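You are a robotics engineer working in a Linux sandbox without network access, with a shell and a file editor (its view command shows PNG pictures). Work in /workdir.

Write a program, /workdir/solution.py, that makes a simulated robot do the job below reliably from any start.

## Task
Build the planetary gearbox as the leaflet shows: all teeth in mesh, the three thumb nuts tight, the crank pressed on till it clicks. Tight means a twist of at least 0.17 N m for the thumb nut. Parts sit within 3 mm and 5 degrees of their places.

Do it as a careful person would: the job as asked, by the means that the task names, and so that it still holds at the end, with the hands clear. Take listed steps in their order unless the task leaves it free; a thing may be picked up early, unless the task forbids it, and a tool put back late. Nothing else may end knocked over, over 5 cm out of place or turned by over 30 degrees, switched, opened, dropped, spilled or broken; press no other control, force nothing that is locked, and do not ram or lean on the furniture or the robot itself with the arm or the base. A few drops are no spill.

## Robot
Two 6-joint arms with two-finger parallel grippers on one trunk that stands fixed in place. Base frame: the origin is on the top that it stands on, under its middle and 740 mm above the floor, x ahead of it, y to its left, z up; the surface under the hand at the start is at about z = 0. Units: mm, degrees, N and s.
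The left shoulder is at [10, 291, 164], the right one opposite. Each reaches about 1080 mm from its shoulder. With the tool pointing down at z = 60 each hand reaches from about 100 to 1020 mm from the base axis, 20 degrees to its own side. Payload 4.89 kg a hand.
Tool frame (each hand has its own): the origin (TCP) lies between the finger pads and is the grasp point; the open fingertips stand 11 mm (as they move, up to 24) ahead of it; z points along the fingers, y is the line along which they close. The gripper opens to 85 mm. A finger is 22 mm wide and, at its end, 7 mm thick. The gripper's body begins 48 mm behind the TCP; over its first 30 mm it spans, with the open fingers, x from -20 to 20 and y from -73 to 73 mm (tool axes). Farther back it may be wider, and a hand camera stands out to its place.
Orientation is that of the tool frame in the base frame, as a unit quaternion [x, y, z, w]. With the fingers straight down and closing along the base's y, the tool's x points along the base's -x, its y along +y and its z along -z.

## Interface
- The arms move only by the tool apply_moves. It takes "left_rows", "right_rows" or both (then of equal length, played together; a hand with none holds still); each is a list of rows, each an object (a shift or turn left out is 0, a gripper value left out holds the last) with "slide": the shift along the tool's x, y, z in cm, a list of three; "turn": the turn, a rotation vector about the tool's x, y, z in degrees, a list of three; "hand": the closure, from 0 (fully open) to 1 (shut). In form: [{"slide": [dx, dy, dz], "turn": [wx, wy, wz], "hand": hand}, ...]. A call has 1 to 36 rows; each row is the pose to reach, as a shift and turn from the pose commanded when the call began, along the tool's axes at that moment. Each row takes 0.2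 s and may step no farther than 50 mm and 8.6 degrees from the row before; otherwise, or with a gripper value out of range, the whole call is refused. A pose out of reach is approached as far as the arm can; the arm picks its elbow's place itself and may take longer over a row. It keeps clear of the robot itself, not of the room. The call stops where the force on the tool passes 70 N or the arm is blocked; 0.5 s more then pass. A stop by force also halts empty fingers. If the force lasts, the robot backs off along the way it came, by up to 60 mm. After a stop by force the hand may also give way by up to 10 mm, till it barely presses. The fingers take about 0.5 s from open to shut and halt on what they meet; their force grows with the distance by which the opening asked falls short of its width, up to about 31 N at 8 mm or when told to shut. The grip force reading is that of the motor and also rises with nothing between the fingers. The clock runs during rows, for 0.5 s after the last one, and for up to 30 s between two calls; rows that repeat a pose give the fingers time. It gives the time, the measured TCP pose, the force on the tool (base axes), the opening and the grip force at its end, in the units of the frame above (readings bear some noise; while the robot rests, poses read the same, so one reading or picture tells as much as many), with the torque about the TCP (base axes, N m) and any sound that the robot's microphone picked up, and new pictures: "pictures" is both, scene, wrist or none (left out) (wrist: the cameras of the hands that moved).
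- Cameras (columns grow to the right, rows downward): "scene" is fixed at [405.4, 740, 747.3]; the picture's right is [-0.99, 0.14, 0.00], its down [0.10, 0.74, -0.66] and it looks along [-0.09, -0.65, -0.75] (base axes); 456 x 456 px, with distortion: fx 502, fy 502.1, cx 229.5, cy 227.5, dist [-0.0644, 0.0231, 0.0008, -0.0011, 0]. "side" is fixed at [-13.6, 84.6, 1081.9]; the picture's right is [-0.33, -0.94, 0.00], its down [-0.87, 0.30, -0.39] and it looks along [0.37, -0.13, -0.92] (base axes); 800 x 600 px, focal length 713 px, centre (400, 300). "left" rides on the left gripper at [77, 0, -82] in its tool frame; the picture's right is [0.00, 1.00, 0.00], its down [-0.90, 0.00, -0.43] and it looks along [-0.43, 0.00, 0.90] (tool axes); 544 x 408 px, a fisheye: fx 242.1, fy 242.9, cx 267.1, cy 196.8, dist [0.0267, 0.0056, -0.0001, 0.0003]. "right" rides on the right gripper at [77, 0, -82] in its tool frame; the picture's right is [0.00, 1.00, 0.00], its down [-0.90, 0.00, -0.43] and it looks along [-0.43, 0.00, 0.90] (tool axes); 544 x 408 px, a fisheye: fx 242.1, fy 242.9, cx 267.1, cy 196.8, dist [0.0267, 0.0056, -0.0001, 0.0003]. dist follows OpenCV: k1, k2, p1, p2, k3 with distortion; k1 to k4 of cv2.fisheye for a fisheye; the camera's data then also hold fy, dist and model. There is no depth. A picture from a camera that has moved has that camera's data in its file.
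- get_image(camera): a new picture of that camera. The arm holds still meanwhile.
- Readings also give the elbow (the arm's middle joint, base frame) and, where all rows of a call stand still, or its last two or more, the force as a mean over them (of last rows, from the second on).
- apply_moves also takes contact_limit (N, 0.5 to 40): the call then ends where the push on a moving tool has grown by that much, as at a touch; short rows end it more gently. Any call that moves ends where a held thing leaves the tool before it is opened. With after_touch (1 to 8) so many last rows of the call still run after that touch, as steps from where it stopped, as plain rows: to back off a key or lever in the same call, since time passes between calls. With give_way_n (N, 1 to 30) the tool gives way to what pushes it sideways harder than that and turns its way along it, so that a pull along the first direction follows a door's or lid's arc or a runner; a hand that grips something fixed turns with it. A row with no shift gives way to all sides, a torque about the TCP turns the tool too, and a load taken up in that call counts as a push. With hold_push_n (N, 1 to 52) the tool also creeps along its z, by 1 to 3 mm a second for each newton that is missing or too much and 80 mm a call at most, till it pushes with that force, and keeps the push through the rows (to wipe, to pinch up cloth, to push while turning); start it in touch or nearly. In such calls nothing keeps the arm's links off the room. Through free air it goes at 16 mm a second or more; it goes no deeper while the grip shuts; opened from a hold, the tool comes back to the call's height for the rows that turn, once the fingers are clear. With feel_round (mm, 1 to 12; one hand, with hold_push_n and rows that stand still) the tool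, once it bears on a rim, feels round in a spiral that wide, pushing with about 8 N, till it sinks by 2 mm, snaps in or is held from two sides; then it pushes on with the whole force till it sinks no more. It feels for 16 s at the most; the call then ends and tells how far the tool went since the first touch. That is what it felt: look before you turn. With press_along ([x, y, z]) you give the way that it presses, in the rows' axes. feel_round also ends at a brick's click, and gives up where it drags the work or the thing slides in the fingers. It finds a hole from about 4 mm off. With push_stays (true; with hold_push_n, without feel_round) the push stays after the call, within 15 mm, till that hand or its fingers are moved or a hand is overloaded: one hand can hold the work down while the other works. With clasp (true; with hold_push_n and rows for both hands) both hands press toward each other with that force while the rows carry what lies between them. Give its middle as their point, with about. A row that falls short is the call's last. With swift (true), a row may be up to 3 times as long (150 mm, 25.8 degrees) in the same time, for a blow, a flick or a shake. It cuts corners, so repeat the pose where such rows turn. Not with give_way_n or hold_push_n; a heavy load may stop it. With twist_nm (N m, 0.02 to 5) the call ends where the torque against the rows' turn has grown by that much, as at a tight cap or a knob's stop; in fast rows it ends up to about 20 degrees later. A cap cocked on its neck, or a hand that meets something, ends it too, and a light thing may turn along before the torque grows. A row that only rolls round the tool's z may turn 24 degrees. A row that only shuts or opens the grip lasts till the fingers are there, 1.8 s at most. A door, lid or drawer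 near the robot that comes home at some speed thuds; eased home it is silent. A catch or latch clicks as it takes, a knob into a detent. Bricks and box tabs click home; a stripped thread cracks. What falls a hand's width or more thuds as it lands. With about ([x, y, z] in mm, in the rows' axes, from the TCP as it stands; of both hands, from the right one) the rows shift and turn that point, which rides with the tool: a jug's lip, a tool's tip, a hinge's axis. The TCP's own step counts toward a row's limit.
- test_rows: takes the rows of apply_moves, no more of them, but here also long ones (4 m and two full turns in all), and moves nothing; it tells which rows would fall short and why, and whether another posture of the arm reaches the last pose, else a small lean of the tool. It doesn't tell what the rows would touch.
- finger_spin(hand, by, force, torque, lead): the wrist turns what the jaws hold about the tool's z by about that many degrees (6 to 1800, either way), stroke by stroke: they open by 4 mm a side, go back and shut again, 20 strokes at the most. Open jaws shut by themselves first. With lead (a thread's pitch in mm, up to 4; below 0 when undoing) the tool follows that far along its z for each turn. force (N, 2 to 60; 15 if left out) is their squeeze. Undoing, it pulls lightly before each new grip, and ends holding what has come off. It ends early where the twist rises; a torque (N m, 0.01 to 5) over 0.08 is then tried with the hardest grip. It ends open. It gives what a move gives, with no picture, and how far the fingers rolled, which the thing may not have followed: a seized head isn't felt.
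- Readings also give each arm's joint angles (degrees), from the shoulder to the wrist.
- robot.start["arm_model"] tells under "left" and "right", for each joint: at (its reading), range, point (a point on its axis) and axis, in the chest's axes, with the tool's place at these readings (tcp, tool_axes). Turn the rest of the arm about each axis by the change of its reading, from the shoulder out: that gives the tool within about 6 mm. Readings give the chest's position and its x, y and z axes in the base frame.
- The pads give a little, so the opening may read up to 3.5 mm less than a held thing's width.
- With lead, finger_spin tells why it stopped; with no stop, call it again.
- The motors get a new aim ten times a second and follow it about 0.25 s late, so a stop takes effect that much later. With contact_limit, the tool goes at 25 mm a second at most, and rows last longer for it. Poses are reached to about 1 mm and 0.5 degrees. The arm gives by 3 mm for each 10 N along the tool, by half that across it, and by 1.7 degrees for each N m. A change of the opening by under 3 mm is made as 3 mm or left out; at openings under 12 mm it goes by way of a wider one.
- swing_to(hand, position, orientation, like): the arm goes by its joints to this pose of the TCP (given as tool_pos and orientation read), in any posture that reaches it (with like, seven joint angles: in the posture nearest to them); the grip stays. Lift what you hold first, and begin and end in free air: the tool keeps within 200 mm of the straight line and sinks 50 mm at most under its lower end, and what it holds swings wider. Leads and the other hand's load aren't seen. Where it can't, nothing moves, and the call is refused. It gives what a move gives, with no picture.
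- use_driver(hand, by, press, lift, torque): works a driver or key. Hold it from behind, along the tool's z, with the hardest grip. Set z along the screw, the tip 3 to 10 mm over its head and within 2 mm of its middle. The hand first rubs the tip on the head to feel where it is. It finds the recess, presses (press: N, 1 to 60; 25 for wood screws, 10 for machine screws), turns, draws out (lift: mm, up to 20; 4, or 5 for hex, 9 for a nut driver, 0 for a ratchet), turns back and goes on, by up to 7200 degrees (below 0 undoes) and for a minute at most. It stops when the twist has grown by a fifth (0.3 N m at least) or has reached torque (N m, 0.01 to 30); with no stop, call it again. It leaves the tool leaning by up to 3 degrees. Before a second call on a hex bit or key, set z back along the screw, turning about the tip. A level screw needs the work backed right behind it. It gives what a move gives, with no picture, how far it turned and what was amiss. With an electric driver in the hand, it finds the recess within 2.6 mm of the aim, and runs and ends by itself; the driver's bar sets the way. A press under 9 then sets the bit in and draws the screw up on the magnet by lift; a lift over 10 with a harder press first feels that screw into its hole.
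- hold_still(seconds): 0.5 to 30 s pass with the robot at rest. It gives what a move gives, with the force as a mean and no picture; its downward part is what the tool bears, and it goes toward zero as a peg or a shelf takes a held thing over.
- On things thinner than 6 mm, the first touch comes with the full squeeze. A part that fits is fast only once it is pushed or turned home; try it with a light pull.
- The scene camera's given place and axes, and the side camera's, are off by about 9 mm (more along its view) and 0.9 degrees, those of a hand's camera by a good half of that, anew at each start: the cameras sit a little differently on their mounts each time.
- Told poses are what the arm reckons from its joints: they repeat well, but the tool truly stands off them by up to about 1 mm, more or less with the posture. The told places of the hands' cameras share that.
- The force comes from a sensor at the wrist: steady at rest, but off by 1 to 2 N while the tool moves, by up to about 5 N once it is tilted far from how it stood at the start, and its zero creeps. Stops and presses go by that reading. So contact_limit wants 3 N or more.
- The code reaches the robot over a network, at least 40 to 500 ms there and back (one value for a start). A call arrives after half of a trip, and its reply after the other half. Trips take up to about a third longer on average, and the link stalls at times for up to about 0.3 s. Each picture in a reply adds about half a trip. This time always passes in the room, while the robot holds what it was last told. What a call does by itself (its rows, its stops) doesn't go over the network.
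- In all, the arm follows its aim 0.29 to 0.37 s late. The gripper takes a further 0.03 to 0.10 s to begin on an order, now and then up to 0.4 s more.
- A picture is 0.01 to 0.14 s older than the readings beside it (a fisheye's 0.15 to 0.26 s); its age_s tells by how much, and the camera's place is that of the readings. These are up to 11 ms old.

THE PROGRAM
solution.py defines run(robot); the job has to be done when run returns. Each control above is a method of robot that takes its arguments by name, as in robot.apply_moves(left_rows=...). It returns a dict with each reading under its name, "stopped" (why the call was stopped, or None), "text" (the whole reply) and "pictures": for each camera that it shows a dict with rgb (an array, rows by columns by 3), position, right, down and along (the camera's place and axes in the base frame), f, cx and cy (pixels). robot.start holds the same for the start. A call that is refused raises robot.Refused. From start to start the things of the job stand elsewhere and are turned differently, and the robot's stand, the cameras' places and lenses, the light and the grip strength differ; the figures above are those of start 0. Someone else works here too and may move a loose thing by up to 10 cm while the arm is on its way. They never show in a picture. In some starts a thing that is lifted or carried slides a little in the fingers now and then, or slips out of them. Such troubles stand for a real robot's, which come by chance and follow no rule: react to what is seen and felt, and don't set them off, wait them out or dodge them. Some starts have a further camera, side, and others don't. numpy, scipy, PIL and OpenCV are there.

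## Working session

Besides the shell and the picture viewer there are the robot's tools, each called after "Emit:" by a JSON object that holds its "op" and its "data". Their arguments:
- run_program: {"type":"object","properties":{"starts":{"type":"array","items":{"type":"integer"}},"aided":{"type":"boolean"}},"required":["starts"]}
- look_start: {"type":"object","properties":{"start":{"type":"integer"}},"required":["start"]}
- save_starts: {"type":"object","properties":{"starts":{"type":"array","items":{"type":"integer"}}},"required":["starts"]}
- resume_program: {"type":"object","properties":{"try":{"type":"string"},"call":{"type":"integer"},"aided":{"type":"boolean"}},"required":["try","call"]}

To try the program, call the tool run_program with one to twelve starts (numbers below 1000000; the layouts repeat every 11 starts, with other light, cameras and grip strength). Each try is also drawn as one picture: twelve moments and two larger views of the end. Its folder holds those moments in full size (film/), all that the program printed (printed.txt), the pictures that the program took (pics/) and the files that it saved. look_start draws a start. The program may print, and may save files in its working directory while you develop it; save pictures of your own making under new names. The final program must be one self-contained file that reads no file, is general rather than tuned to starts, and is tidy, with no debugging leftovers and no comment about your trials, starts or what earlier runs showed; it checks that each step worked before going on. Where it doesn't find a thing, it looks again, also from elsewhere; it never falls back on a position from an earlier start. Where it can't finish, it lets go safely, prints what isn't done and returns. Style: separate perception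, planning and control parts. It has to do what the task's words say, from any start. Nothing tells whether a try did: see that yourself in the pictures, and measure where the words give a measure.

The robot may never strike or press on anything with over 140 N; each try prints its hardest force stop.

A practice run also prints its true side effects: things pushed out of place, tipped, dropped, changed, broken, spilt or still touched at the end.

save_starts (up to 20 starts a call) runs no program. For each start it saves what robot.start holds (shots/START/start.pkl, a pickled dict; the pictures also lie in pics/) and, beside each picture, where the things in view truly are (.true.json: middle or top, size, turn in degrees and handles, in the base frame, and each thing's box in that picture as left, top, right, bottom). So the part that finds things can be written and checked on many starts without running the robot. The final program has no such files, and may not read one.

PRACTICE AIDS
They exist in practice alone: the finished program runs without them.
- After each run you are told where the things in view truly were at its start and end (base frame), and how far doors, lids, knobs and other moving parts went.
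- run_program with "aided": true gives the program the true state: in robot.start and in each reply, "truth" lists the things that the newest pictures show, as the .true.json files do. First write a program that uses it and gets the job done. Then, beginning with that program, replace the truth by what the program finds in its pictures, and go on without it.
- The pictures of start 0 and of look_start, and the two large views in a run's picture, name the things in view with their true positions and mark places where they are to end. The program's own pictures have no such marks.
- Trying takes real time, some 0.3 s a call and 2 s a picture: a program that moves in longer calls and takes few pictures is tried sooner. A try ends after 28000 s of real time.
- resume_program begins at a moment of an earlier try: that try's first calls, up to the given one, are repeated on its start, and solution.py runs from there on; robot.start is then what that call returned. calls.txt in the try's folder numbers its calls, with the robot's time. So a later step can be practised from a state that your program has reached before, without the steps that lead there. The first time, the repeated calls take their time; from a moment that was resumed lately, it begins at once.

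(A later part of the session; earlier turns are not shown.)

Emit:
{"op": "run_program", "data": {"starts": [0,1,2,3,4,6], "aided": true}}

```text
start 0: the program ran to its end; ended at 1967 s after 716 calls; force stops 0; side effects: none; picture: runs/021_start0/film.png
truly, at the start (base frame, mm): gearbox base middle [270.0, -40.0, 29.0], turned -129.0 degrees; ring gear middle [228.0, 211.0, 10.0], turned -87.0 degrees; planet carrier middle [278.0, 391.0, 14.0], turned 121.0 degrees; planet gear middle [364.0, 120.0, 12.0], turned 125.0 degrees; planet gear middle [458.0, -52.0, 12.0], turned 120.0 degrees; planet gear middle [425.0, 222.0, 12.0], turned -76.0 degrees; sun gear middle [483.0, 331.0, 26.0], turned 122.0 degrees; spacer middle [277.0, -308.0, 8.0], turned -152.0 degrees; spacer middle [439.0, -453.0, 8.0], turned -97.0 degrees; spacer middle [230.0, -285.0, 8.0], turned -114.0 degrees; bearing bridge middle [374.0, -323.0, 7.0], turned 96.0 degrees; thumb nut middle [457.0, 53.0, 7.0], turned 112.0 degrees; thumb nut middle [235.0, -406.0, 7.0], turned 118.0 degrees; thumb nut middle [453.0, -155.0, 7.0], turned -26.0 degrees; crank middle [197.0, -214.0, 10.0], turned -153.0 degrees; gearbox leaflet middle [624.0, -52.0, 133.0], turned -86.0 degrees
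truly, at the end (base frame, mm): gearbox base middle [263.0, -59.0, 29.0], turned -160.0 degrees; ring gear middle [265.0, -66.0, 20.0], turned -160.0 degrees; planet carrier middle [272.0, -60.0, 24.0], turned 81.0 degrees; planet gear middle [299.0, -64.0, 30.0], turned 76.0 degrees; planet gear middle [250.0, -25.0, 30.0], turned 78.0 degrees; planet gear middle [241.0, -87.0, 30.0], turned -102.0 degrees; sun gear middle [263.0, -59.0, 44.0], turned 99.0 degrees; spacer middle [195.0, -48.0, 37.0], turned -180.0 degrees; spacer middle [287.0, -124.0, 37.0], turned -125.0 degrees; spacer middle [307.0, -6.0, 37.0], turned -147.0 degrees; bearing bridge middle [246.0, -56.0, 52.0], turned 80.0 degrees; thumb nut middle [307.0, -6.0, 56.0], turned 54.0 degrees; thumb nut middle [235.0, -406.0, 7.0], turned 118.0 degrees; thumb nut middle [195.0, -48.0, 56.0], turned -32.0 degrees; crank middle [197.0, -214.0, 10.0], turned -153.0 degrees; gearbox leaflet middle [624.0, -52.0, 133.0], turned -86.0 degrees
Setback: the spacer has slid in the fingers.
Setback: the thumb nut does not get tight.
Setback: the thumb nut does not get tight.
Setback: the thumb nut does not get tight.
Setback: the thumb nut does not get tight.
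Setback: the thumb nut does not get tight.
Setback: the thumb nut does not get tight.
Traceback (most recent call last):
  File "solution.py", line 2051, in run
    _main(_REC)
    ~~~~~^^^^^^
  File "solution.py", line 1995, in run
    if job.build():
       ~~~~~~~~~^^
  File "solution.py", line 1967, in build
    if not self.advance():
           ~~~~~~~~~~~~^^
  File "solution.py", line 1937, in advance
    (self.tighten if part.kind is NUT else self.press_home)(part)
    ~~~~~~~~~~~~~~~~~~~~~~~~~~~~~~~~~~~~~~~~~~~~~~~~~~~~~~~^^^^^^
  File "solution.py", line 1896, in tighten
    rolled, tight = arm.spin(30.0 if tight else 1080.0)
                    ~~~~~~~~^^^^^^^^^^^^^^^^^^^^^^^^^^^
  File "solution.py", line 1468, in spin
    self._read(self._call(self.robot.finger_spin, hand=self.hand, by=by, torque=NUT_TORQUE, lead=THREAD_PITCH))
               ~~~~~~~~~~^^^^^^^^^^^^^^^^^^^^^^^^^^^^^^^^^^^^^^^^^^^^^^^^^^^^^^^^^^^^^^^^^^^^^^^^^^^^^^^^^^^^^
  File "solution.py", line 1395, in _call
    return control(**arguments)
  File "solution.py", line 2017, in call
    r = getattr(s._r, name)(**kw)
<run_path>._TimeUp

calls 715 real 2101 cpu 260

start 1: the program ran to its end; ended at 635 s after 349 calls; force stops 0; side effects: none; picture: runs/021_start1/film.png
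truly, at the start (base frame, mm): gearbox base middle [297.0, 93.0, 29.0], turned -81.0 degrees; ring gear middle [318.0, 296.0, 10.0], turned -87.0 degrees; planet carrier middle [259.0, 439.0, 14.0], turned -177.0 degrees; planet gear middle [443.0, 202.0, 12.0], turned -74.0 degrees; planet gear middle [397.0, 573.0, 12.0], turned -151.0 degrees; planet gear middle [474.0, 449.0, 12.0], turned -26.0 degrees; sun gear middle [97.0, 139.0, 26.0], turned -119.0 degrees; spacer middle [168.0, 9.0, 8.0], turned -35.0 degrees; spacer middle [193.0, -33.0, 8.0], turned -40.0 degrees; spacer middle [205.0, -280.0, 8.0], turned -159.0 degrees; bearing bridge middle [395.0, -122.0, 7.0], turned 23.0 degrees; thumb nut middle [241.0, -171.0, 7.0], turned 52.0 degrees; thumb nut middle [349.0, -310.0, 7.0], turned -73.0 degrees; thumb nut middle [464.0, 138.0, 7.0], turned -150.0 degrees; crank middle [380.0, -391.0, 10.0], turned 157.0 degrees; gearbox leaflet middle [634.0, 70.0, 133.0], turned -90.0 degrees
truly, at the end (base frame, mm): gearbox base middle [297.0, 93.0, 29.0], turned -81.0 degrees; ring gear middle [304.0, 94.0, 20.0], turned -80.0 degrees; planet carrier middle [301.0, 102.0, 24.0], turned 160.0 degrees; planet gear middle [311.0, 127.0, 30.0], turned -78.0 degrees; planet gear middle [320.0, 65.0, 30.0], turned -137.0 degrees; planet gear middle [262.0, 87.0, 30.0], turned -18.0 degrees; sun gear middle [297.0, 93.0, 44.0], turned -131.0 degrees; spacer middle [253.0, 146.0, 38.0], turned -42.0 degrees; spacer middle [273.0, 28.0, 38.0], turned -39.0 degrees; spacer middle [365.0, 105.0, 38.0], turned -160.0 degrees; bearing bridge middle [286.0, 106.0, 52.0], turned 39.0 degrees; thumb nut middle [241.0, -171.0, 7.0], turned 52.0 degrees; thumb nut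 middle [349.0, -310.0, 7.0], turned -73.0 degrees; thumb nut middle [409.0, 139.0, 7.0], turned -127.0 degrees; crank middle [380.0, -391.0, 10.0], turned 157.0 degrees
Setback: a part slipped out of the left hand.
Setback: there is no way to bring the thumb nut to its seat.
Setback: there is no way to bring the thumb nut to its seat.
Setback: there is no way to bring the thumb nut to its seat.
Setback: there is no way to bring the thumb nut to its seat.
Setback: there is no way to bring the thumb nut to its seat.
Setback: there is no way to bring the thumb nut to its seat.
Setback: there is no way to bring the thumb nut to its seat.
Setback: there is no way to bring the thumb nut to its seat.
Not done: mount a thumb nut, mount a thumb nut, mount a thumb nut, mount a crank
calls 349 real 576 cpu 151

start 2: the program ran to its end; ended at 689 s after 345 calls; force stops 0; side effects: none; picture: runs/021_start2/film.png
truly, at the start (base frame, mm): gearbox base middle [286.0, 29.0, 29.0], turned 96.0 degrees; ring gear middle [229.0, 219.0, 10.0], turned 94.0 degrees; planet carrier middle [395.0, 258.0, 14.0], turned 64.0 degrees; planet gear middle [239.0, 347.0, 12.0], turned -83.0 degrees; planet gear middle [382.0, -108.0, 12.0], turned -96.0 degrees; planet gear middle [87.0, 159.0, 12.0], turned 147.0 degrees; sun gear middle [360.0, 459.0, 26.0], turned -45.0 degrees; spacer middle [334.0, -128.0, 8.0], turned 94.0 degrees; spacer middle [432.0, 37.0, 8.0], turned 136.0 degrees; spacer middle [228.0, -397.0, 8.0], turned -13.0 degrees; bearing bridge middle [306.0, -238.0, 7.0], turned 89.0 degrees; thumb nut middle [123.0, -194.0, 7.0], turned -144.0 degrees; thumb nut middle [441.0, 136.0, 7.0], turned -61.0 degrees; thumb nut middle [152.0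, 16.0, 7.0], turned -47.0 degrees; crank middle [452.0, -340.0, 10.0], turned -29.0 degrees; gearbox leaflet middle [594.0, -2.0, 133.0], turned -90.0 degrees
truly, at the end (base frame, mm): gearbox base middle [286.0, 29.0, 29.0], turned 96.0 degrees; ring gear middle [279.0, 28.0, 20.0], turned 96.0 degrees; planet carrier middle [295.0, 31.0, 24.0], turned 99.0 degrees; planet gear middle [322.0, 35.0, 30.0], turned -89.0 degrees; planet gear middle [264.0, 58.0, 30.0], turned -87.0 degrees; planet gear middle [274.0, -4.0, 30.0], turned 152.0 degrees; sun gear middle [286.0, 29.0, 44.0], turned -59.0 degrees; spacer middle [217.0, 23.0, 38.0], turned 94.0 degrees; spacer middle [315.0, 92.0, 38.0], turned 133.0 degrees; spacer middle [326.0, -27.0, 38.0], turned -16.0 degrees; bearing bridge middle [269.0, 28.0, 52.0], turned 95.0 degrees; thumb nut middle [123.0, -194.0, 7.0], turned -144.0 degrees; thumb nut middle [441.0, 136.0, 7.0], turned -61.0 degrees; thumb nut middle [136.0, -20.0, 7.0], turned 6.0 degrees; crank middle [452.0, -340.0, 10.0], turned -29.0 degrees
Setback: a part slipped out of the left hand.
Setback: there is no way to bring the thumb nut to its seat.
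Setback: there is no way to bring the thumb nut to its seat.
Setback: there is no way to bring the thumb nut to its seat.
Setback: there is no way to bring the thumb nut to its seat.
Setback: there is no way to bring the thumb nut to its seat.
Setback: there is no way to bring the thumb nut to its seat.
Setback: there is no way to bring the thumb nut to its seat.
Setback: there is no way to bring the thumb nut to its seat.
Not done: mount a thumb nut, mount a thumb nut, mount a thumb nut, mount a crank
calls 345 real 617 cpu 160

start 3: the program ran to its end; ended at 1140 s after 452 calls; force stops 0; side effects: none; picture: runs/021_start3/film.png
truly, at the start (base frame, mm): gearbox base middle [315.0, -33.0, 29.0], turned -89.0 degrees; ring gear middle [137.0, 168.0, 10.0], turned 164.0 degrees; planet carrier middle [222.0, 475.0, 14.0], turned 86.0 degrees; planet gear middle [406.0, 149.0, 12.0], turned 2.0 degrees; planet gear middle [451.0, 79.0, 12.0], turned 80.0 degrees; planet gear middle [322.0, 253.0, 12.0], turned 174.0 degrees; sun gear middle [245.0, 322.0, 26.0], turned -156.0 degrees; spacer middle [473.0, -400.0, 8.0], turned -125.0 degrees; spacer middle [187.0, -13.0, 8.0], turned 15.0 degrees; spacer middle [464.0, -102.0, 8.0], turned -171.0 degrees; bearing bridge middle [380.0, -289.0, 7.0], turned -4.0 degrees; thumb nut middle [237.0, -280.0, 7.0], turned -30.0 degrees; thumb nut middle [104.0, -214.0, 7.0], turned -133.0 degrees; thumb nut middle [176.0, -157.0, 7.0], turned 162.0 degrees; crank middle [259.0, -421.0, 10.0], turned 150.0 degrees; gearbox leaflet middle [614.0, -36.0, 133.0], turned -90.0 degrees
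truly, at the end (base frame, mm): gearbox base middle [303.0, -38.0, 29.0], turned -101.0 degrees; ring gear middle [298.0, -44.0, 20.0], turned 140.0 degrees; planet carrier middle [306.0, -47.0, 24.0], turned 21.0 degrees; planet gear middle [268.0, -33.0, 30.0], turned -10.0 degrees; planet gear middle [326.0, -11.0, 30.0], turned 78.0 degrees; planet gear middle [316.0, -72.0, 30.0], turned 167.0 degrees; sun gear middle [302.0, -38.0, 44.0], turned -172.0 degrees; spacer middle [370.0, -51.0, 38.0], turned -136.0 degrees; spacer middle [279.0, 27.0, 37.0], turned 4.0 degrees; spacer middle [258.0, -91.0, 38.0], turned 178.0 degrees; bearing bridge middle [296.0, -22.0, 52.0], turned 19.0 degrees; thumb nut middle [146.0, -221.0, 7.0], turned -31.0 degrees; thumb nut middle [104.0, -214.0, 7.0], turned -133.0 degrees; thumb nut middle [280.0, 27.0, 56.0], turned 142.0 degrees; crank middle [259.0, -421.0, 10.0], turned 150.0 degrees
Setback: the thumb nut does not get tight.
Setback: a part slipped out of the right hand.
Setback: the thumb nut is not where it was.
Setback: there is no way to bring the thumb nut to its seat.
Setback: there is no way to bring the thumb nut to its seat.
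Setback: there is no way to bring the thumb nut to its seat.
Setback: there is no way to bring the thumb nut to its seat.
Setback: there is no way to bring the thumb nut to its seat.
Setback: there is no way to bring the thumb nut to its seat.
Setback: there is no way to bring the thumb nut to its seat.
Not done: mount a thumb nut, mount a thumb nut, mount a crank
calls 452 real 1066 cpu 194

start 4: the program ran to its end; ended at 1545 s after 603 calls; force stops 0; side effects: none; picture: runs/021_start4/film.png
truly, at the start (base frame, mm): gearbox base middle [207.0, -31.0, 29.0], turned 177.0 degrees; ring gear middle [94.0, 180.0, 10.0], turned -42.0 degrees; planet carrier middle [182.0, 520.0, 14.0], turned -103.0 degrees; planet gear middle [375.0, -86.0, 12.0], turned 158.0 degrees; planet gear middle [385.0, 118.0, 12.0], turned -60.0 degrees; planet gear middle [490.0, 498.0, 12.0], turned -35.0 degrees; sun gear middle [200.0, 382.0, 26.0], turned -93.0 degrees; spacer middle [400.0, -28.0, 8.0], turned -3.0 degrees; spacer middle [421.0, -190.0, 8.0], turned -180.0 degrees; spacer middle [366.0, -253.0, 8.0], turned -128.0 degrees; bearing bridge middle [343.0, -357.0, 7.0], turned -92.0 degrees; thumb nut middle [216.0, -334.0, 7.0], turned 98.0 degrees; thumb nut middle [302.0, -154.0, 7.0], turned 158.0 degrees; thumb nut middle [195.0, -268.0, 7.0], turned -162.0 degrees; crank middle [294.0, -237.0, 10.0], turned -93.0 degrees; gearbox leaflet middle [571.0, 73.0, 133.0], turned -93.0 degrees
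truly, at the end (base frame, mm): gearbox base middle [207.0, -31.0, 29.0], turned 171.0 degrees; ring gear middle [213.0, -29.0, 20.0], turned -68.0 degrees; planet carrier middle [208.0, -22.0, 24.0], turned 171.0 degrees; planet gear middle [234.0, -54.0, 30.0], turned 144.0 degrees; planet gear middle [212.0, 4.0, 30.0], turned -65.0 degrees; planet gear middle [173.0, -44.0, 30.0], turned -37.0 degrees; sun gear middle [207.0, -31.0, 44.0], turned -118.0 degrees; spacer middle [153.0, 12.0, 37.0], turned -9.0 degrees; spacer middle [197.0, -99.0, 37.0], turned 171.0 degrees; spacer middle [272.0, -6.0, 37.0], turned -134.0 degrees; bearing bridge middle [223.0, -25.0, 52.0], turned -69.0 degrees; thumb nut middle [271.0, -7.0, 56.0], turned 90.0 degrees; thumb nut middle [153.0, 12.0, 56.0], turned -90.0 degrees; thumb nut middle [196.0, -100.0, 56.0], turned -174.0 degrees; crank middle [215.0, -16.0, 78.0], turned 61.0 degrees
Setback: the spacer has slid in the fingers.
The gearbox is built.
calls 603 real 1518 cpu 217

start 6: the program ran to its end; ended at 664 s after 321 calls; force stops 0; side effects: none; picture: runs/021_start6/film.png
truly, at the start (base frame, mm): gearbox base middle [276.0, 0.0, 29.0], turned -79.0 degrees; ring gear middle [329.0, 190.0, 10.0], turned -91.0 degrees; planet carrier middle [543.0, 327.0, 14.0], turned -92.0 degrees; planet gear middle [447.0, 141.0, 12.0], turned 99.0 degrees; planet gear middle [490.0, 408.0, 12.0], turned 177.0 degrees; planet gear middle [206.0, 167.0, 12.0], turned 3.0 degrees; sun gear middle [139.0, 118.0, 26.0], turned 171.0 degrees; spacer middle [429.0, -234.0, 8.0], turned -4.0 degrees; spacer middle [244.0, -127.0, 8.0], turned 141.0 degrees; spacer middle [120.0, -139.0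, 8.0], turned -7.0 degrees; bearing bridge middle [381.0, -357.0, 7.0], turned -72.0 degrees; thumb nut middle [313.0, -169.0, 7.0], turned -113.0 degrees; thumb nut middle [449.0, -45.0, 7.0], turned -118.0 degrees; thumb nut middle [401.0, -140.0, 7.0], turned 125.0 degrees; crank middle [245.0, -285.0, 10.0], turned -121.0 degrees; gearbox leaflet middle [616.0, 10.0, 133.0], turned -83.0 degrees
truly, at the end (base frame, mm): gearbox base middle [307.0, 186.0, 29.0], turned -106.0 degrees; ring gear middle [329.0, 192.0, 61.0], turned -91.0 degrees; planet carrier middle [543.0, 327.0, 14.0], turned -92.0 degrees; planet gear middle [447.0, 141.0, 12.0], turned 99.0 degrees; planet gear middle [490.0, 408.0, 12.0], turned 177.0 degrees; planet gear middle [206.0, 167.0, 12.0], turned 3.0 degrees; sun gear middle [139.0, 118.0, 26.0], turned 171.0 degrees; spacer middle [429.0, -234.0, 8.0], turned -4.0 degrees; spacer middle [244.0, -127.0, 8.0], turned 141.0 degrees; spacer middle [120.0, -139.0, 8.0], turned -7.0 degrees; bearing bridge middle [381.0, -357.0, 7.0], turned -72.0 degrees; thumb nut middle [313.0, -169.0, 7.0], turned -113.0 degrees; thumb nut middle [449.0, -45.0, 7.0], turned -118.0 degrees; thumb nut middle [401.0, -140.0, 7.0], turned 125.0 degrees; crank middle [245.0, -285.0, 10.0], turned -121.0 degrees
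Setback: the ring gear does not go down onto its seat.
Setback: the ring gear is not where it was.
Setback: no ring gear is to be seen.
Setback: no ring gear is to be seen.
Setback: no ring gear is to be seen.
Setback: no ring gear is to be seen.
Setback: no ring gear is to be seen.
Setback: no ring gear is to be seen.
Setback: no ring gear is to be seen.
Not done: mount a ring gear, mount a planet carrier, mount a planet gear, mount a planet gear, mount a planet gear, mount a sun gear, mount a spacer, mount a spacer, mount a spacer, mount a bearing bridge, mount a thumb nut, mount a thumb nut, mount a thumb nut, mount a crank
calls 321 real 431 cpu 78
```

```bash
cd /workdir; ls; ls dev dev/src dev/off dev/x; wc -l dev/src/*.py dev/tail.py; ls runs | tail -20
```

```text
dev
pics
runs
shots
solution.py
start0
dev:
build.py
ck338.pkl
core0.py
dims.py
dims2.py
lay.py
lib0.py
load.py
off
src
src_v2
src_v3
t1.py
tail.py
tr.sh
v
vis.py
x

dev/off:
020_start0.calls.pkl
020_start1.calls.pkl
020_start8.calls.pkl
ck.py
hand.py
names.py
plan.py
replay.py
scene0.pkl
scene1.pkl
scene10.pkl
scene2.pkl
scene3.pkl
scene4.pkl
scene5.pkl
scene6.pkl
scene7.pkl
scene8.pkl
scene9.pkl
survey.py
track.py

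dev/src:
a_geometry.py
b_models.py
c_perception.py
d_planning.py
e_control.py
f_job.py

dev/x:
crank1.py
crank2.py
crank3.py
nut1.py
nut2.py
nut3.py
nut4.py
nut5.py
survey.py
touch.py
   139 dev/src/a_geometry.py
   178 dev/src/b_models.py
   648 dev/src/c_perception.py
   395 dev/src/d_planning.py
   122 dev/src/e_control.py
   516 dev/src/f_job.py
    83 dev/tail.py
  2081 total
010_start0
011_start0
012_start0
013_start0
014_start0
015_start0
016_start0
017_start0
018_start0
019_start0
020_start0
020_start1
020_start6
020_start8
021_start0
021_start1
021_start2
021_start3
021_start4
021_start6
```

```bash
cd /workdir; cat dev/src/a_geometry.py dev/src/b_models.py
```

```text
"""Builds the planetary gearbox with two arms, using the hand cameras and the wrist force sensors.

Parts of this file, in order: geometry, part models, perception, planning, control, the job.
Units are mm, degrees and N. A pose is a 4 x 4 matrix in the robot's base frame unless stated otherwise.
"""
import copy
import itertools
from collections import Counter
from contextlib import suppress
from dataclasses import dataclass, field
from functools import cache, partial

import cv2
import numpy as np
from scipy import ndimage
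from scipy.optimize import least_squares
from scipy.spatial.distance import cdist
from scipy.spatial.transform import Rotation

# ======================================================================================================
# Geometry
# ======================================================================================================

HANDS = ('left', 'right')
UP = np.array([0.0, 0.0, 1.0])


def pose(position=(0, 0, 0), turn=(0, 0, 0)):
    """Pose from a position and a rotation vector in degrees."""
    result = np.eye(4)
    result[:3, :3] = Rotation.from_rotvec(np.array(turn, float), degrees=True).as_matrix()
    result[:3, 3] = position
    return result


def upright(x, y, z=0.0, yaw=0.0):
    return pose((x, y, z), (0, 0, yaw))


def tool_down(position, yaw=0.0, lean=0.0):
    """Tool pose with the fingers down. The camera looks toward `yaw`; `lean` tips the fingers that way."""
    return upright(*position, yaw) @ pose(turn=(0, 180 - lean, 0))


def inverse(frame):
    result = np.eye(4)
    result[:3, :3] = frame[:3, :3].T
    result[:3, 3] = -frame[:3, :3].T @ frame[:3, 3]
    return result


def transform(frame, points):
    return np.asarray(points, float) @ frame[:3, :3].T + frame[:3, 3]


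def shifted(frame, shift):
    """The pose moved along the axes of the frame that it is given in."""
    result = frame.copy()
    result[:3, 3] += shift
    return result


def at_height(frame, z):
    return shifted(frame, (0, 0, z - frame[2, 3]))


def levelled(frame, z):
    """The upright pose at this height that has the place and the yaw of the given one."""
    return upright(*frame[:2, 3], z, yaw_of(frame))


def turned_about(frame, point, turn):
    """The pose turned by a rotation vector about a fixed point."""
    return pose(point, turn) @ pose(-np.asarray(point, float)) @ frame


def turn_of(frame):
    return Rotation.from_matrix(frame[:3, :3]).as_rotvec(degrees=True)


def continued(turn, before):
    """The same turn as a rotation vector that follows on from the one before, also past half a turn."""
    return min(turn, turn - 360.0 * unit(turn), key=lambda option: np.linalg.norm(option - before))


def bearing(vector):
    return float(np.degrees(np.arctan2(vector[1], vector[0])))


def heading(angle):
    angle = np.radians(angle)
    return np.stack([np.cos(angle), np.sin(angle), np.zeros_like(angle)], -1)


def yaw_of(frame):
    return bearing(frame[:3, 0])


def tool_yaw(tool):
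    return bearing(tool[:3, 1]) - 90.0


def tilt_of(frame):
    return float(np.degrees(np.arccos(np.clip(frame[2, 2], -1, 1))))


def wrap(angle, period=360.0):
    return (angle + period / 2) % period - period / 2


def flat_distance(a, b):
    return float(np.hypot(a[0] - b[0], a[1] - b[1]))


def unit(vectors):
    return vectors / np.maximum(np.linalg.norm(vectors, axis=-1, keepdims=True), 1e-9)


def ramp(values, low, high):
    return np.clip((values - low) / (high - low), 0.0, 1.0)


def box_crossing(origin, directions, low, high):
    """Distances at which rays enter and leave a box; a ray misses where it leaves before it enters."""
    safe = np.where(np.abs(directions) < 1e-9, 1e-9, directions)
    a, b = (low - origin) / safe, (high - origin) / safe
    return np.maximum(np.minimum(a, b).max(-1), 0.0), np.maximum(a, b).min(-1)


def balls_at(points, radius):
    """Balls as rows of x, y, z and radius."""
    points = np.reshape(points, (-1, 3))
    return np.c_[points, np.full(len(points), float(radius))]


def beads(frame, start, end, radius):
    """Balls along a line given in a frame."""
    count = int(np.linalg.norm(np.subtract(end, start)) / (0.7 * radius)) + 2
    return balls_at(transform(frame, np.linspace(start, end, count)), radius)


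# ======================================================================================================
# Part models
# ======================================================================================================

def circle(radius, centre=(0, 0), count=48):
    return radius * heading(np.arange(count) * 360.0 / count)[:, :2] + np.asarray(centre)[:2]


def bar(length, start_radius, end_radius, angle=0.0):
    """Outline of a round-ended arm that runs from the origin toward `angle`."""
    taper = np.degrees(np.arcsin((start_radius - end_radius) / length))
    nose = end_radius * heading(np.linspace(taper - 90, 90 - taper, 24)) + (length, 0, 0)
    tail = start_radius * heading(np.linspace(90 - taper, 270 + taper, 24))
    return transform(upright(0, 0, 0, angle), np.vstack([nose, tail]))[:, :2]


def toothed(count, flank):
    """Outline with `count` teeth, one along x; `flank` lists (radius, half width) from root to tip."""
    radius, half_width = np.array(flank, float).T
    angle = np.degrees(np.arcsin(half_width / radius))
    angles = np.concatenate([-angle, angle[::-1]]) + 360.0 / count * np.arange(count)[:, None]
    return (np.concatenate([radius, radius[::-1]])[None, :, None] * heading(angles))[..., :2].reshape(-1, 2)


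def square(half_side, angle=0.0):
    return half_side * np.sqrt(2) * heading(angle + 45.0 + 90.0 * np.arange(4))[:, :2]


class Solid:
    """Upright prisms (outline, bottom, top) less holes, kept as a height map and as points on their edges."""
    CELL = 0.2

    def __init__(self, prisms, holes=(), spacing=1.0):
        edges = [self._edges(*prism, spacing) for prism in [*prisms, *holes]]
        self.points, self.along, self.corners, self.on_top = (np.concatenate(part) for part in zip(*edges))
        self.low, self.high = self.points.min(0) - (1, 1, 0), self.points.max(0) + (1, 1, 0)
        self.heights = np.full(np.ceil((self.high - self.low)[1::-1] / self.CELL).astype(int) + 1, -1, np.float32)
        layers = [(outline, top) for outline, _, top in sorted(prisms, key=lambda prism: prism[2])]
        for outline, height in layers + [(outline, -1) for outline, _, _ in holes]:
            cells = np.round((outline - self.low[:2]) / self.CELL * 16).astype(np.int32)
            cv2.fillPoly(self.heights, [cells], float(height), shift=4)
        self.skin = self._skin(spacing)
        self.sparse = self.skin[np.unique(self.skin // 2.5, axis=0, return_index=True)[1]]

    @staticmethod
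    def _edges(outline, bottom, top, spacing):
        """Points on both rims and on the upright lines, their directions, the sides that meet at each upright
        line, and which points lie on the top rim."""
        sides = np.roll(outline, -1, 0) - outline
        counts = np.maximum(np.round(np.linalg.norm(sides, axis=1) / spacing), 1).astype(int)
        index = np.repeat(np.arange(len(outline)), counts)
        share = np.concatenate([(np.arange(count) + 0.5) / count for count in counts])
        rim = outline[index] + share[:, None] * sides[index]
        levels = np.linspace(bottom, top, 2 * max(1, int((top - bottom) / spacing / 1.5)) + 1)[1::2]
        walls = np.c_[np.repeat(outline, len(levels), 0), np.tile(levels, len(outline))]
        points = np.vstack([np.c_[rim, np.full(len(rim), z)] for z in (top, bottom)] + [walls])
        along = np.vstack([np.c_[unit(sides[index]), np.zeros(len(rim))]] * 2 + [np.tile(UP, (len(walls), 1))])
        corners = np.vstack([np.zeros((2 * len(rim), 4)),
                             np.repeat(np.c_[sides, np.roll(sides, 1, 0)], len(levels), 0)])
        return points, along, corners, np.arange(len(points)) < len(rim)

    def _skin(self, spacing):
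        """Points all over the surface."""
        stride = round(spacing / self.CELL)
        levels = np.linspace(self.low[2] + 0.01, self.high[2] - 0.01, int((self.high - self.low)[2] / spacing) + 2)
        filled = self.heights[::stride, ::stride, None] > levels
        row, column, level = np.nonzero(filled & ~ndimage.binary_erosion(filled))
        return np.c_[self.low[:2] + np.c_[column, row] * stride * self.CELL, levels[level]]

    def hit(self, origin, directions):
        """Distance along each ray to the solid, infinite where the ray misses it."""
        near, far = box_crossing(origin, directions, self.low, self.high)
        result = np.full(len(directions), np.inf)
        crossing = np.flatnonzero(near < far)
        if len(crossing):
            span = (far - near)[crossing, None]
            steps = np.linspace(0.002, 0.998, int(np.clip(span.max() / 0.5, 8, 120)))
            depth = (near[crossing, None] + span * steps).astype(np.float32)
            x, y, z = (np.float32(origin[k]) + depth * directions[crossing, k, None].astype(np.float32)
                       for k in range(3))
            rows = np.clip(((y - self.low[1]) / self.CELL + 0.5).astype(int), 0, self.heights.shape[0] - 1)
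            columns = np.clip(((x - self.low[0]) / self.CELL + 0.5).astype(int), 0, self.heights.shape[1] - 1)
            inside = self.heights[rows, columns] > z
            found = inside.any(1)
            result[crossing[found]] = depth[found, inside[found].argmax(1)]
        return result


@dataclass(eq=False)
class Kind:
    """A sort of part. Its frame has the origin under its bore and z up, as it sits in the gearbox."""
    name: str
    count: int
    colour: object          # a hue in degrees, or 'dark', 'black', 'white' or 'steel'
    solid: Solid
    period: float           # turn about z after which it looks the same; 0 for a round part
    area: tuple             # least and greatest area that it covers in a picture, in square mm
    creases: bool = False   # whether the rims of its top faces stand out against its own walls
    reversible: bool = False


@dataclass(eq=False)
class Thing:
    kind: Kind
    pose: np.ndarray
    mounted: bool = False
    fast: bool = False      # whether a nut is tight or the crank has clicked

    @property
    def centre(self):
        return transform(self.pose, self.kind.solid.skin.mean(0))

    @property
    def points(self):
        return transform(self.pose, self.kind.solid.sparse)

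    @property
    def standing(self):
        """Whether it stands upright on the table."""
        return tilt_of(self.pose) < 4.0 and self.pose[2, 3] < 3.0


STUD_CIRCLE = 69.5
STUD_ANGLES = (90.0, 210.0, 330.0)
PIN_CIRCLE = 36.0
PIN_ANGLES = (30.0, 150.0, 270.0)
STUD_PLACES = STUD_CIRCLE * heading(np.array(STUD_ANGLES))
PIN_PLACES = PIN_CIRCLE * heading(np.array(PIN_ANGLES))
TOOTH_PITCH = 30.0
CRANK_HUB = 11.4            # height of the crank's hub
SQUARE_FOOT = 40.5          # height at which the sun's shaft becomes square
GEAR_OUTLINE = toothed(12, [(14.8, 2.25), (17.0, 2.25), (19.0, 1.6), (20.4, 0.7)])

BASE = Kind('base', 1, 'dark', Solid([(circle(81.8, count=120), 4.0, 8.8)], spacing=2.0), 0, (14000, 30000))
STUDS = Kind('studs', 1, 'steel', Solid([(circle(3.0, place, 24), 34.0, 57.5) for place in STUD_PLACES]), 120, (0, 0))
RING = Kind('ring gear', 1, 180.0, Solid(
    [(circle(63.1, count=120), 0.3, 19.8)] + [(bar(STUD_CIRCLE, 8.7, 8.7, angle), 0.3, 19.8) for angle in STUD_ANGLES],
    [(toothed(36, [(52.4, 3.5), (54.9, 2.35), (57.4, 1.0)]), 0.3, 19.8)]
    + [(circle(3.6, place, 20), 0.3, 19.8) for place in STUD_PLACES]), 120, (2200, 11000), creases=True, reversible=True)
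CARRIER = Kind('planet carrier', 1, 265.0, Solid(
    [(circle(17.2), 0.3, 7.8)] + [(bar(PIN_CIRCLE, 9.9, 9.9, angle), 0.3, 7.8) for angle in PIN_ANGLES]
    + [(circle(4.85, place, 24), 7.8, 27.0) for place in PIN_PLACES]), 120, (1200, 4500))
PLANET = Kind('planet gear', 3, 20.0, Solid([(GEAR_OUTLINE, 0.4, 11.5), (circle(9.95), 11.5, 23.5)]), 30, (500, 1900))
SUN = Kind('sun gear', 1, 51.0, Solid(
    [(GEAR_OUTLINE, 0.4, 11.4), (circle(8.9), 11.4, SQUARE_FOOT), (square(5.0, 45.0), SQUARE_FOOT, 50.7)]),
    90, (650, 2400))
SPACER = Kind('spacer', 3, 'black', Solid([(circle(7.4), 0.4, 14.4)], spacing=0.8), 0, (90, 400), reversible=True)
BRIDGE = Kind('bearing bridge', 1, 'white', Solid(
    [(circle(19.0), 0.3, 4.8), (circle(15.5), 4.8, 13.7)]
    + [(bar(STUD_CIRCLE, 8.7, 8.7, angle), 0.3, 4.8) for angle in STUD_ANGLES],
    [(circle(9.4), 0.3, 13.7)] + [(circle(3.6, place, 20), 0.3, 4.8) for place in STUD_PLACES]),
    120, (2000, 6000), creases=True)
NUT = Kind('thumb nut', 3, 42.0, Solid([(circle(11.65), 3.1, 12.8)], spacing=0.8), 0, (220, 700))
CRANK = Kind('crank', 1, 0.0, Solid(
    [(bar(37.8, 11.8, 7.85), 0.5, 11.4), (circle(6.85, (37.8, 0), 24), 11.4, 35.2)],
    [(square(5.55, 45.0), 0.5, 11.4)]), 360, (500, 1900))
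LOOSE_KINDS = (RING, BRIDGE, CARRIER, SUN, PLANET, CRANK, NUT, SPACER)

# The leaflet leans back from its lower edge. Its frame: origin in the middle of that edge, x toward its back.
LEAFLET_WIDTH, LEAFLET_DEPTH, LEAFLET_HEIGHT, LEAFLET_FOOT = 420.0, 134.0, 265.0, 193.0


def fingertip_reach(opening):
    """How far the fingertips stand ahead of the TCP; the fingers swing forward as they close."""
    return 11.0 + np.sqrt(57.15 ** 2 - (opening / 2 - 4.9) ** 2) - 43.0 - (85.0 - opening) / 85.0 * 0.9


def gripper_boxes(opening):
    """The fingertips, the finger links and the body as boxes (low corner, high corner) in the tool frame."""
    half, tip = opening / 2, fingertip_reach(opening)
    finger = [((-11.0, half, tip - 38.0), (11.0, half + 7.5, tip)),
              ((-14.0, half, tip - 56.0), (14.0, half + 21.0, tip - 36.0)),
              ((-20.0, half / 2, -78.0), (20.0, max(half + 31.0, 62.0), tip - 52.0))]
    mirrored = [((low[0], -high[1], low[2]), (high[0], -low[1], high[2])) for low, high in finger]
    body = [((-20.0, -44.0, -78.0), (20.0, 44.0, -48.0)), ((-38.0, -62.0, -140.0), (38.0, 62.0, -72.0))]
    return np.array(finger + mirrored + body)
```

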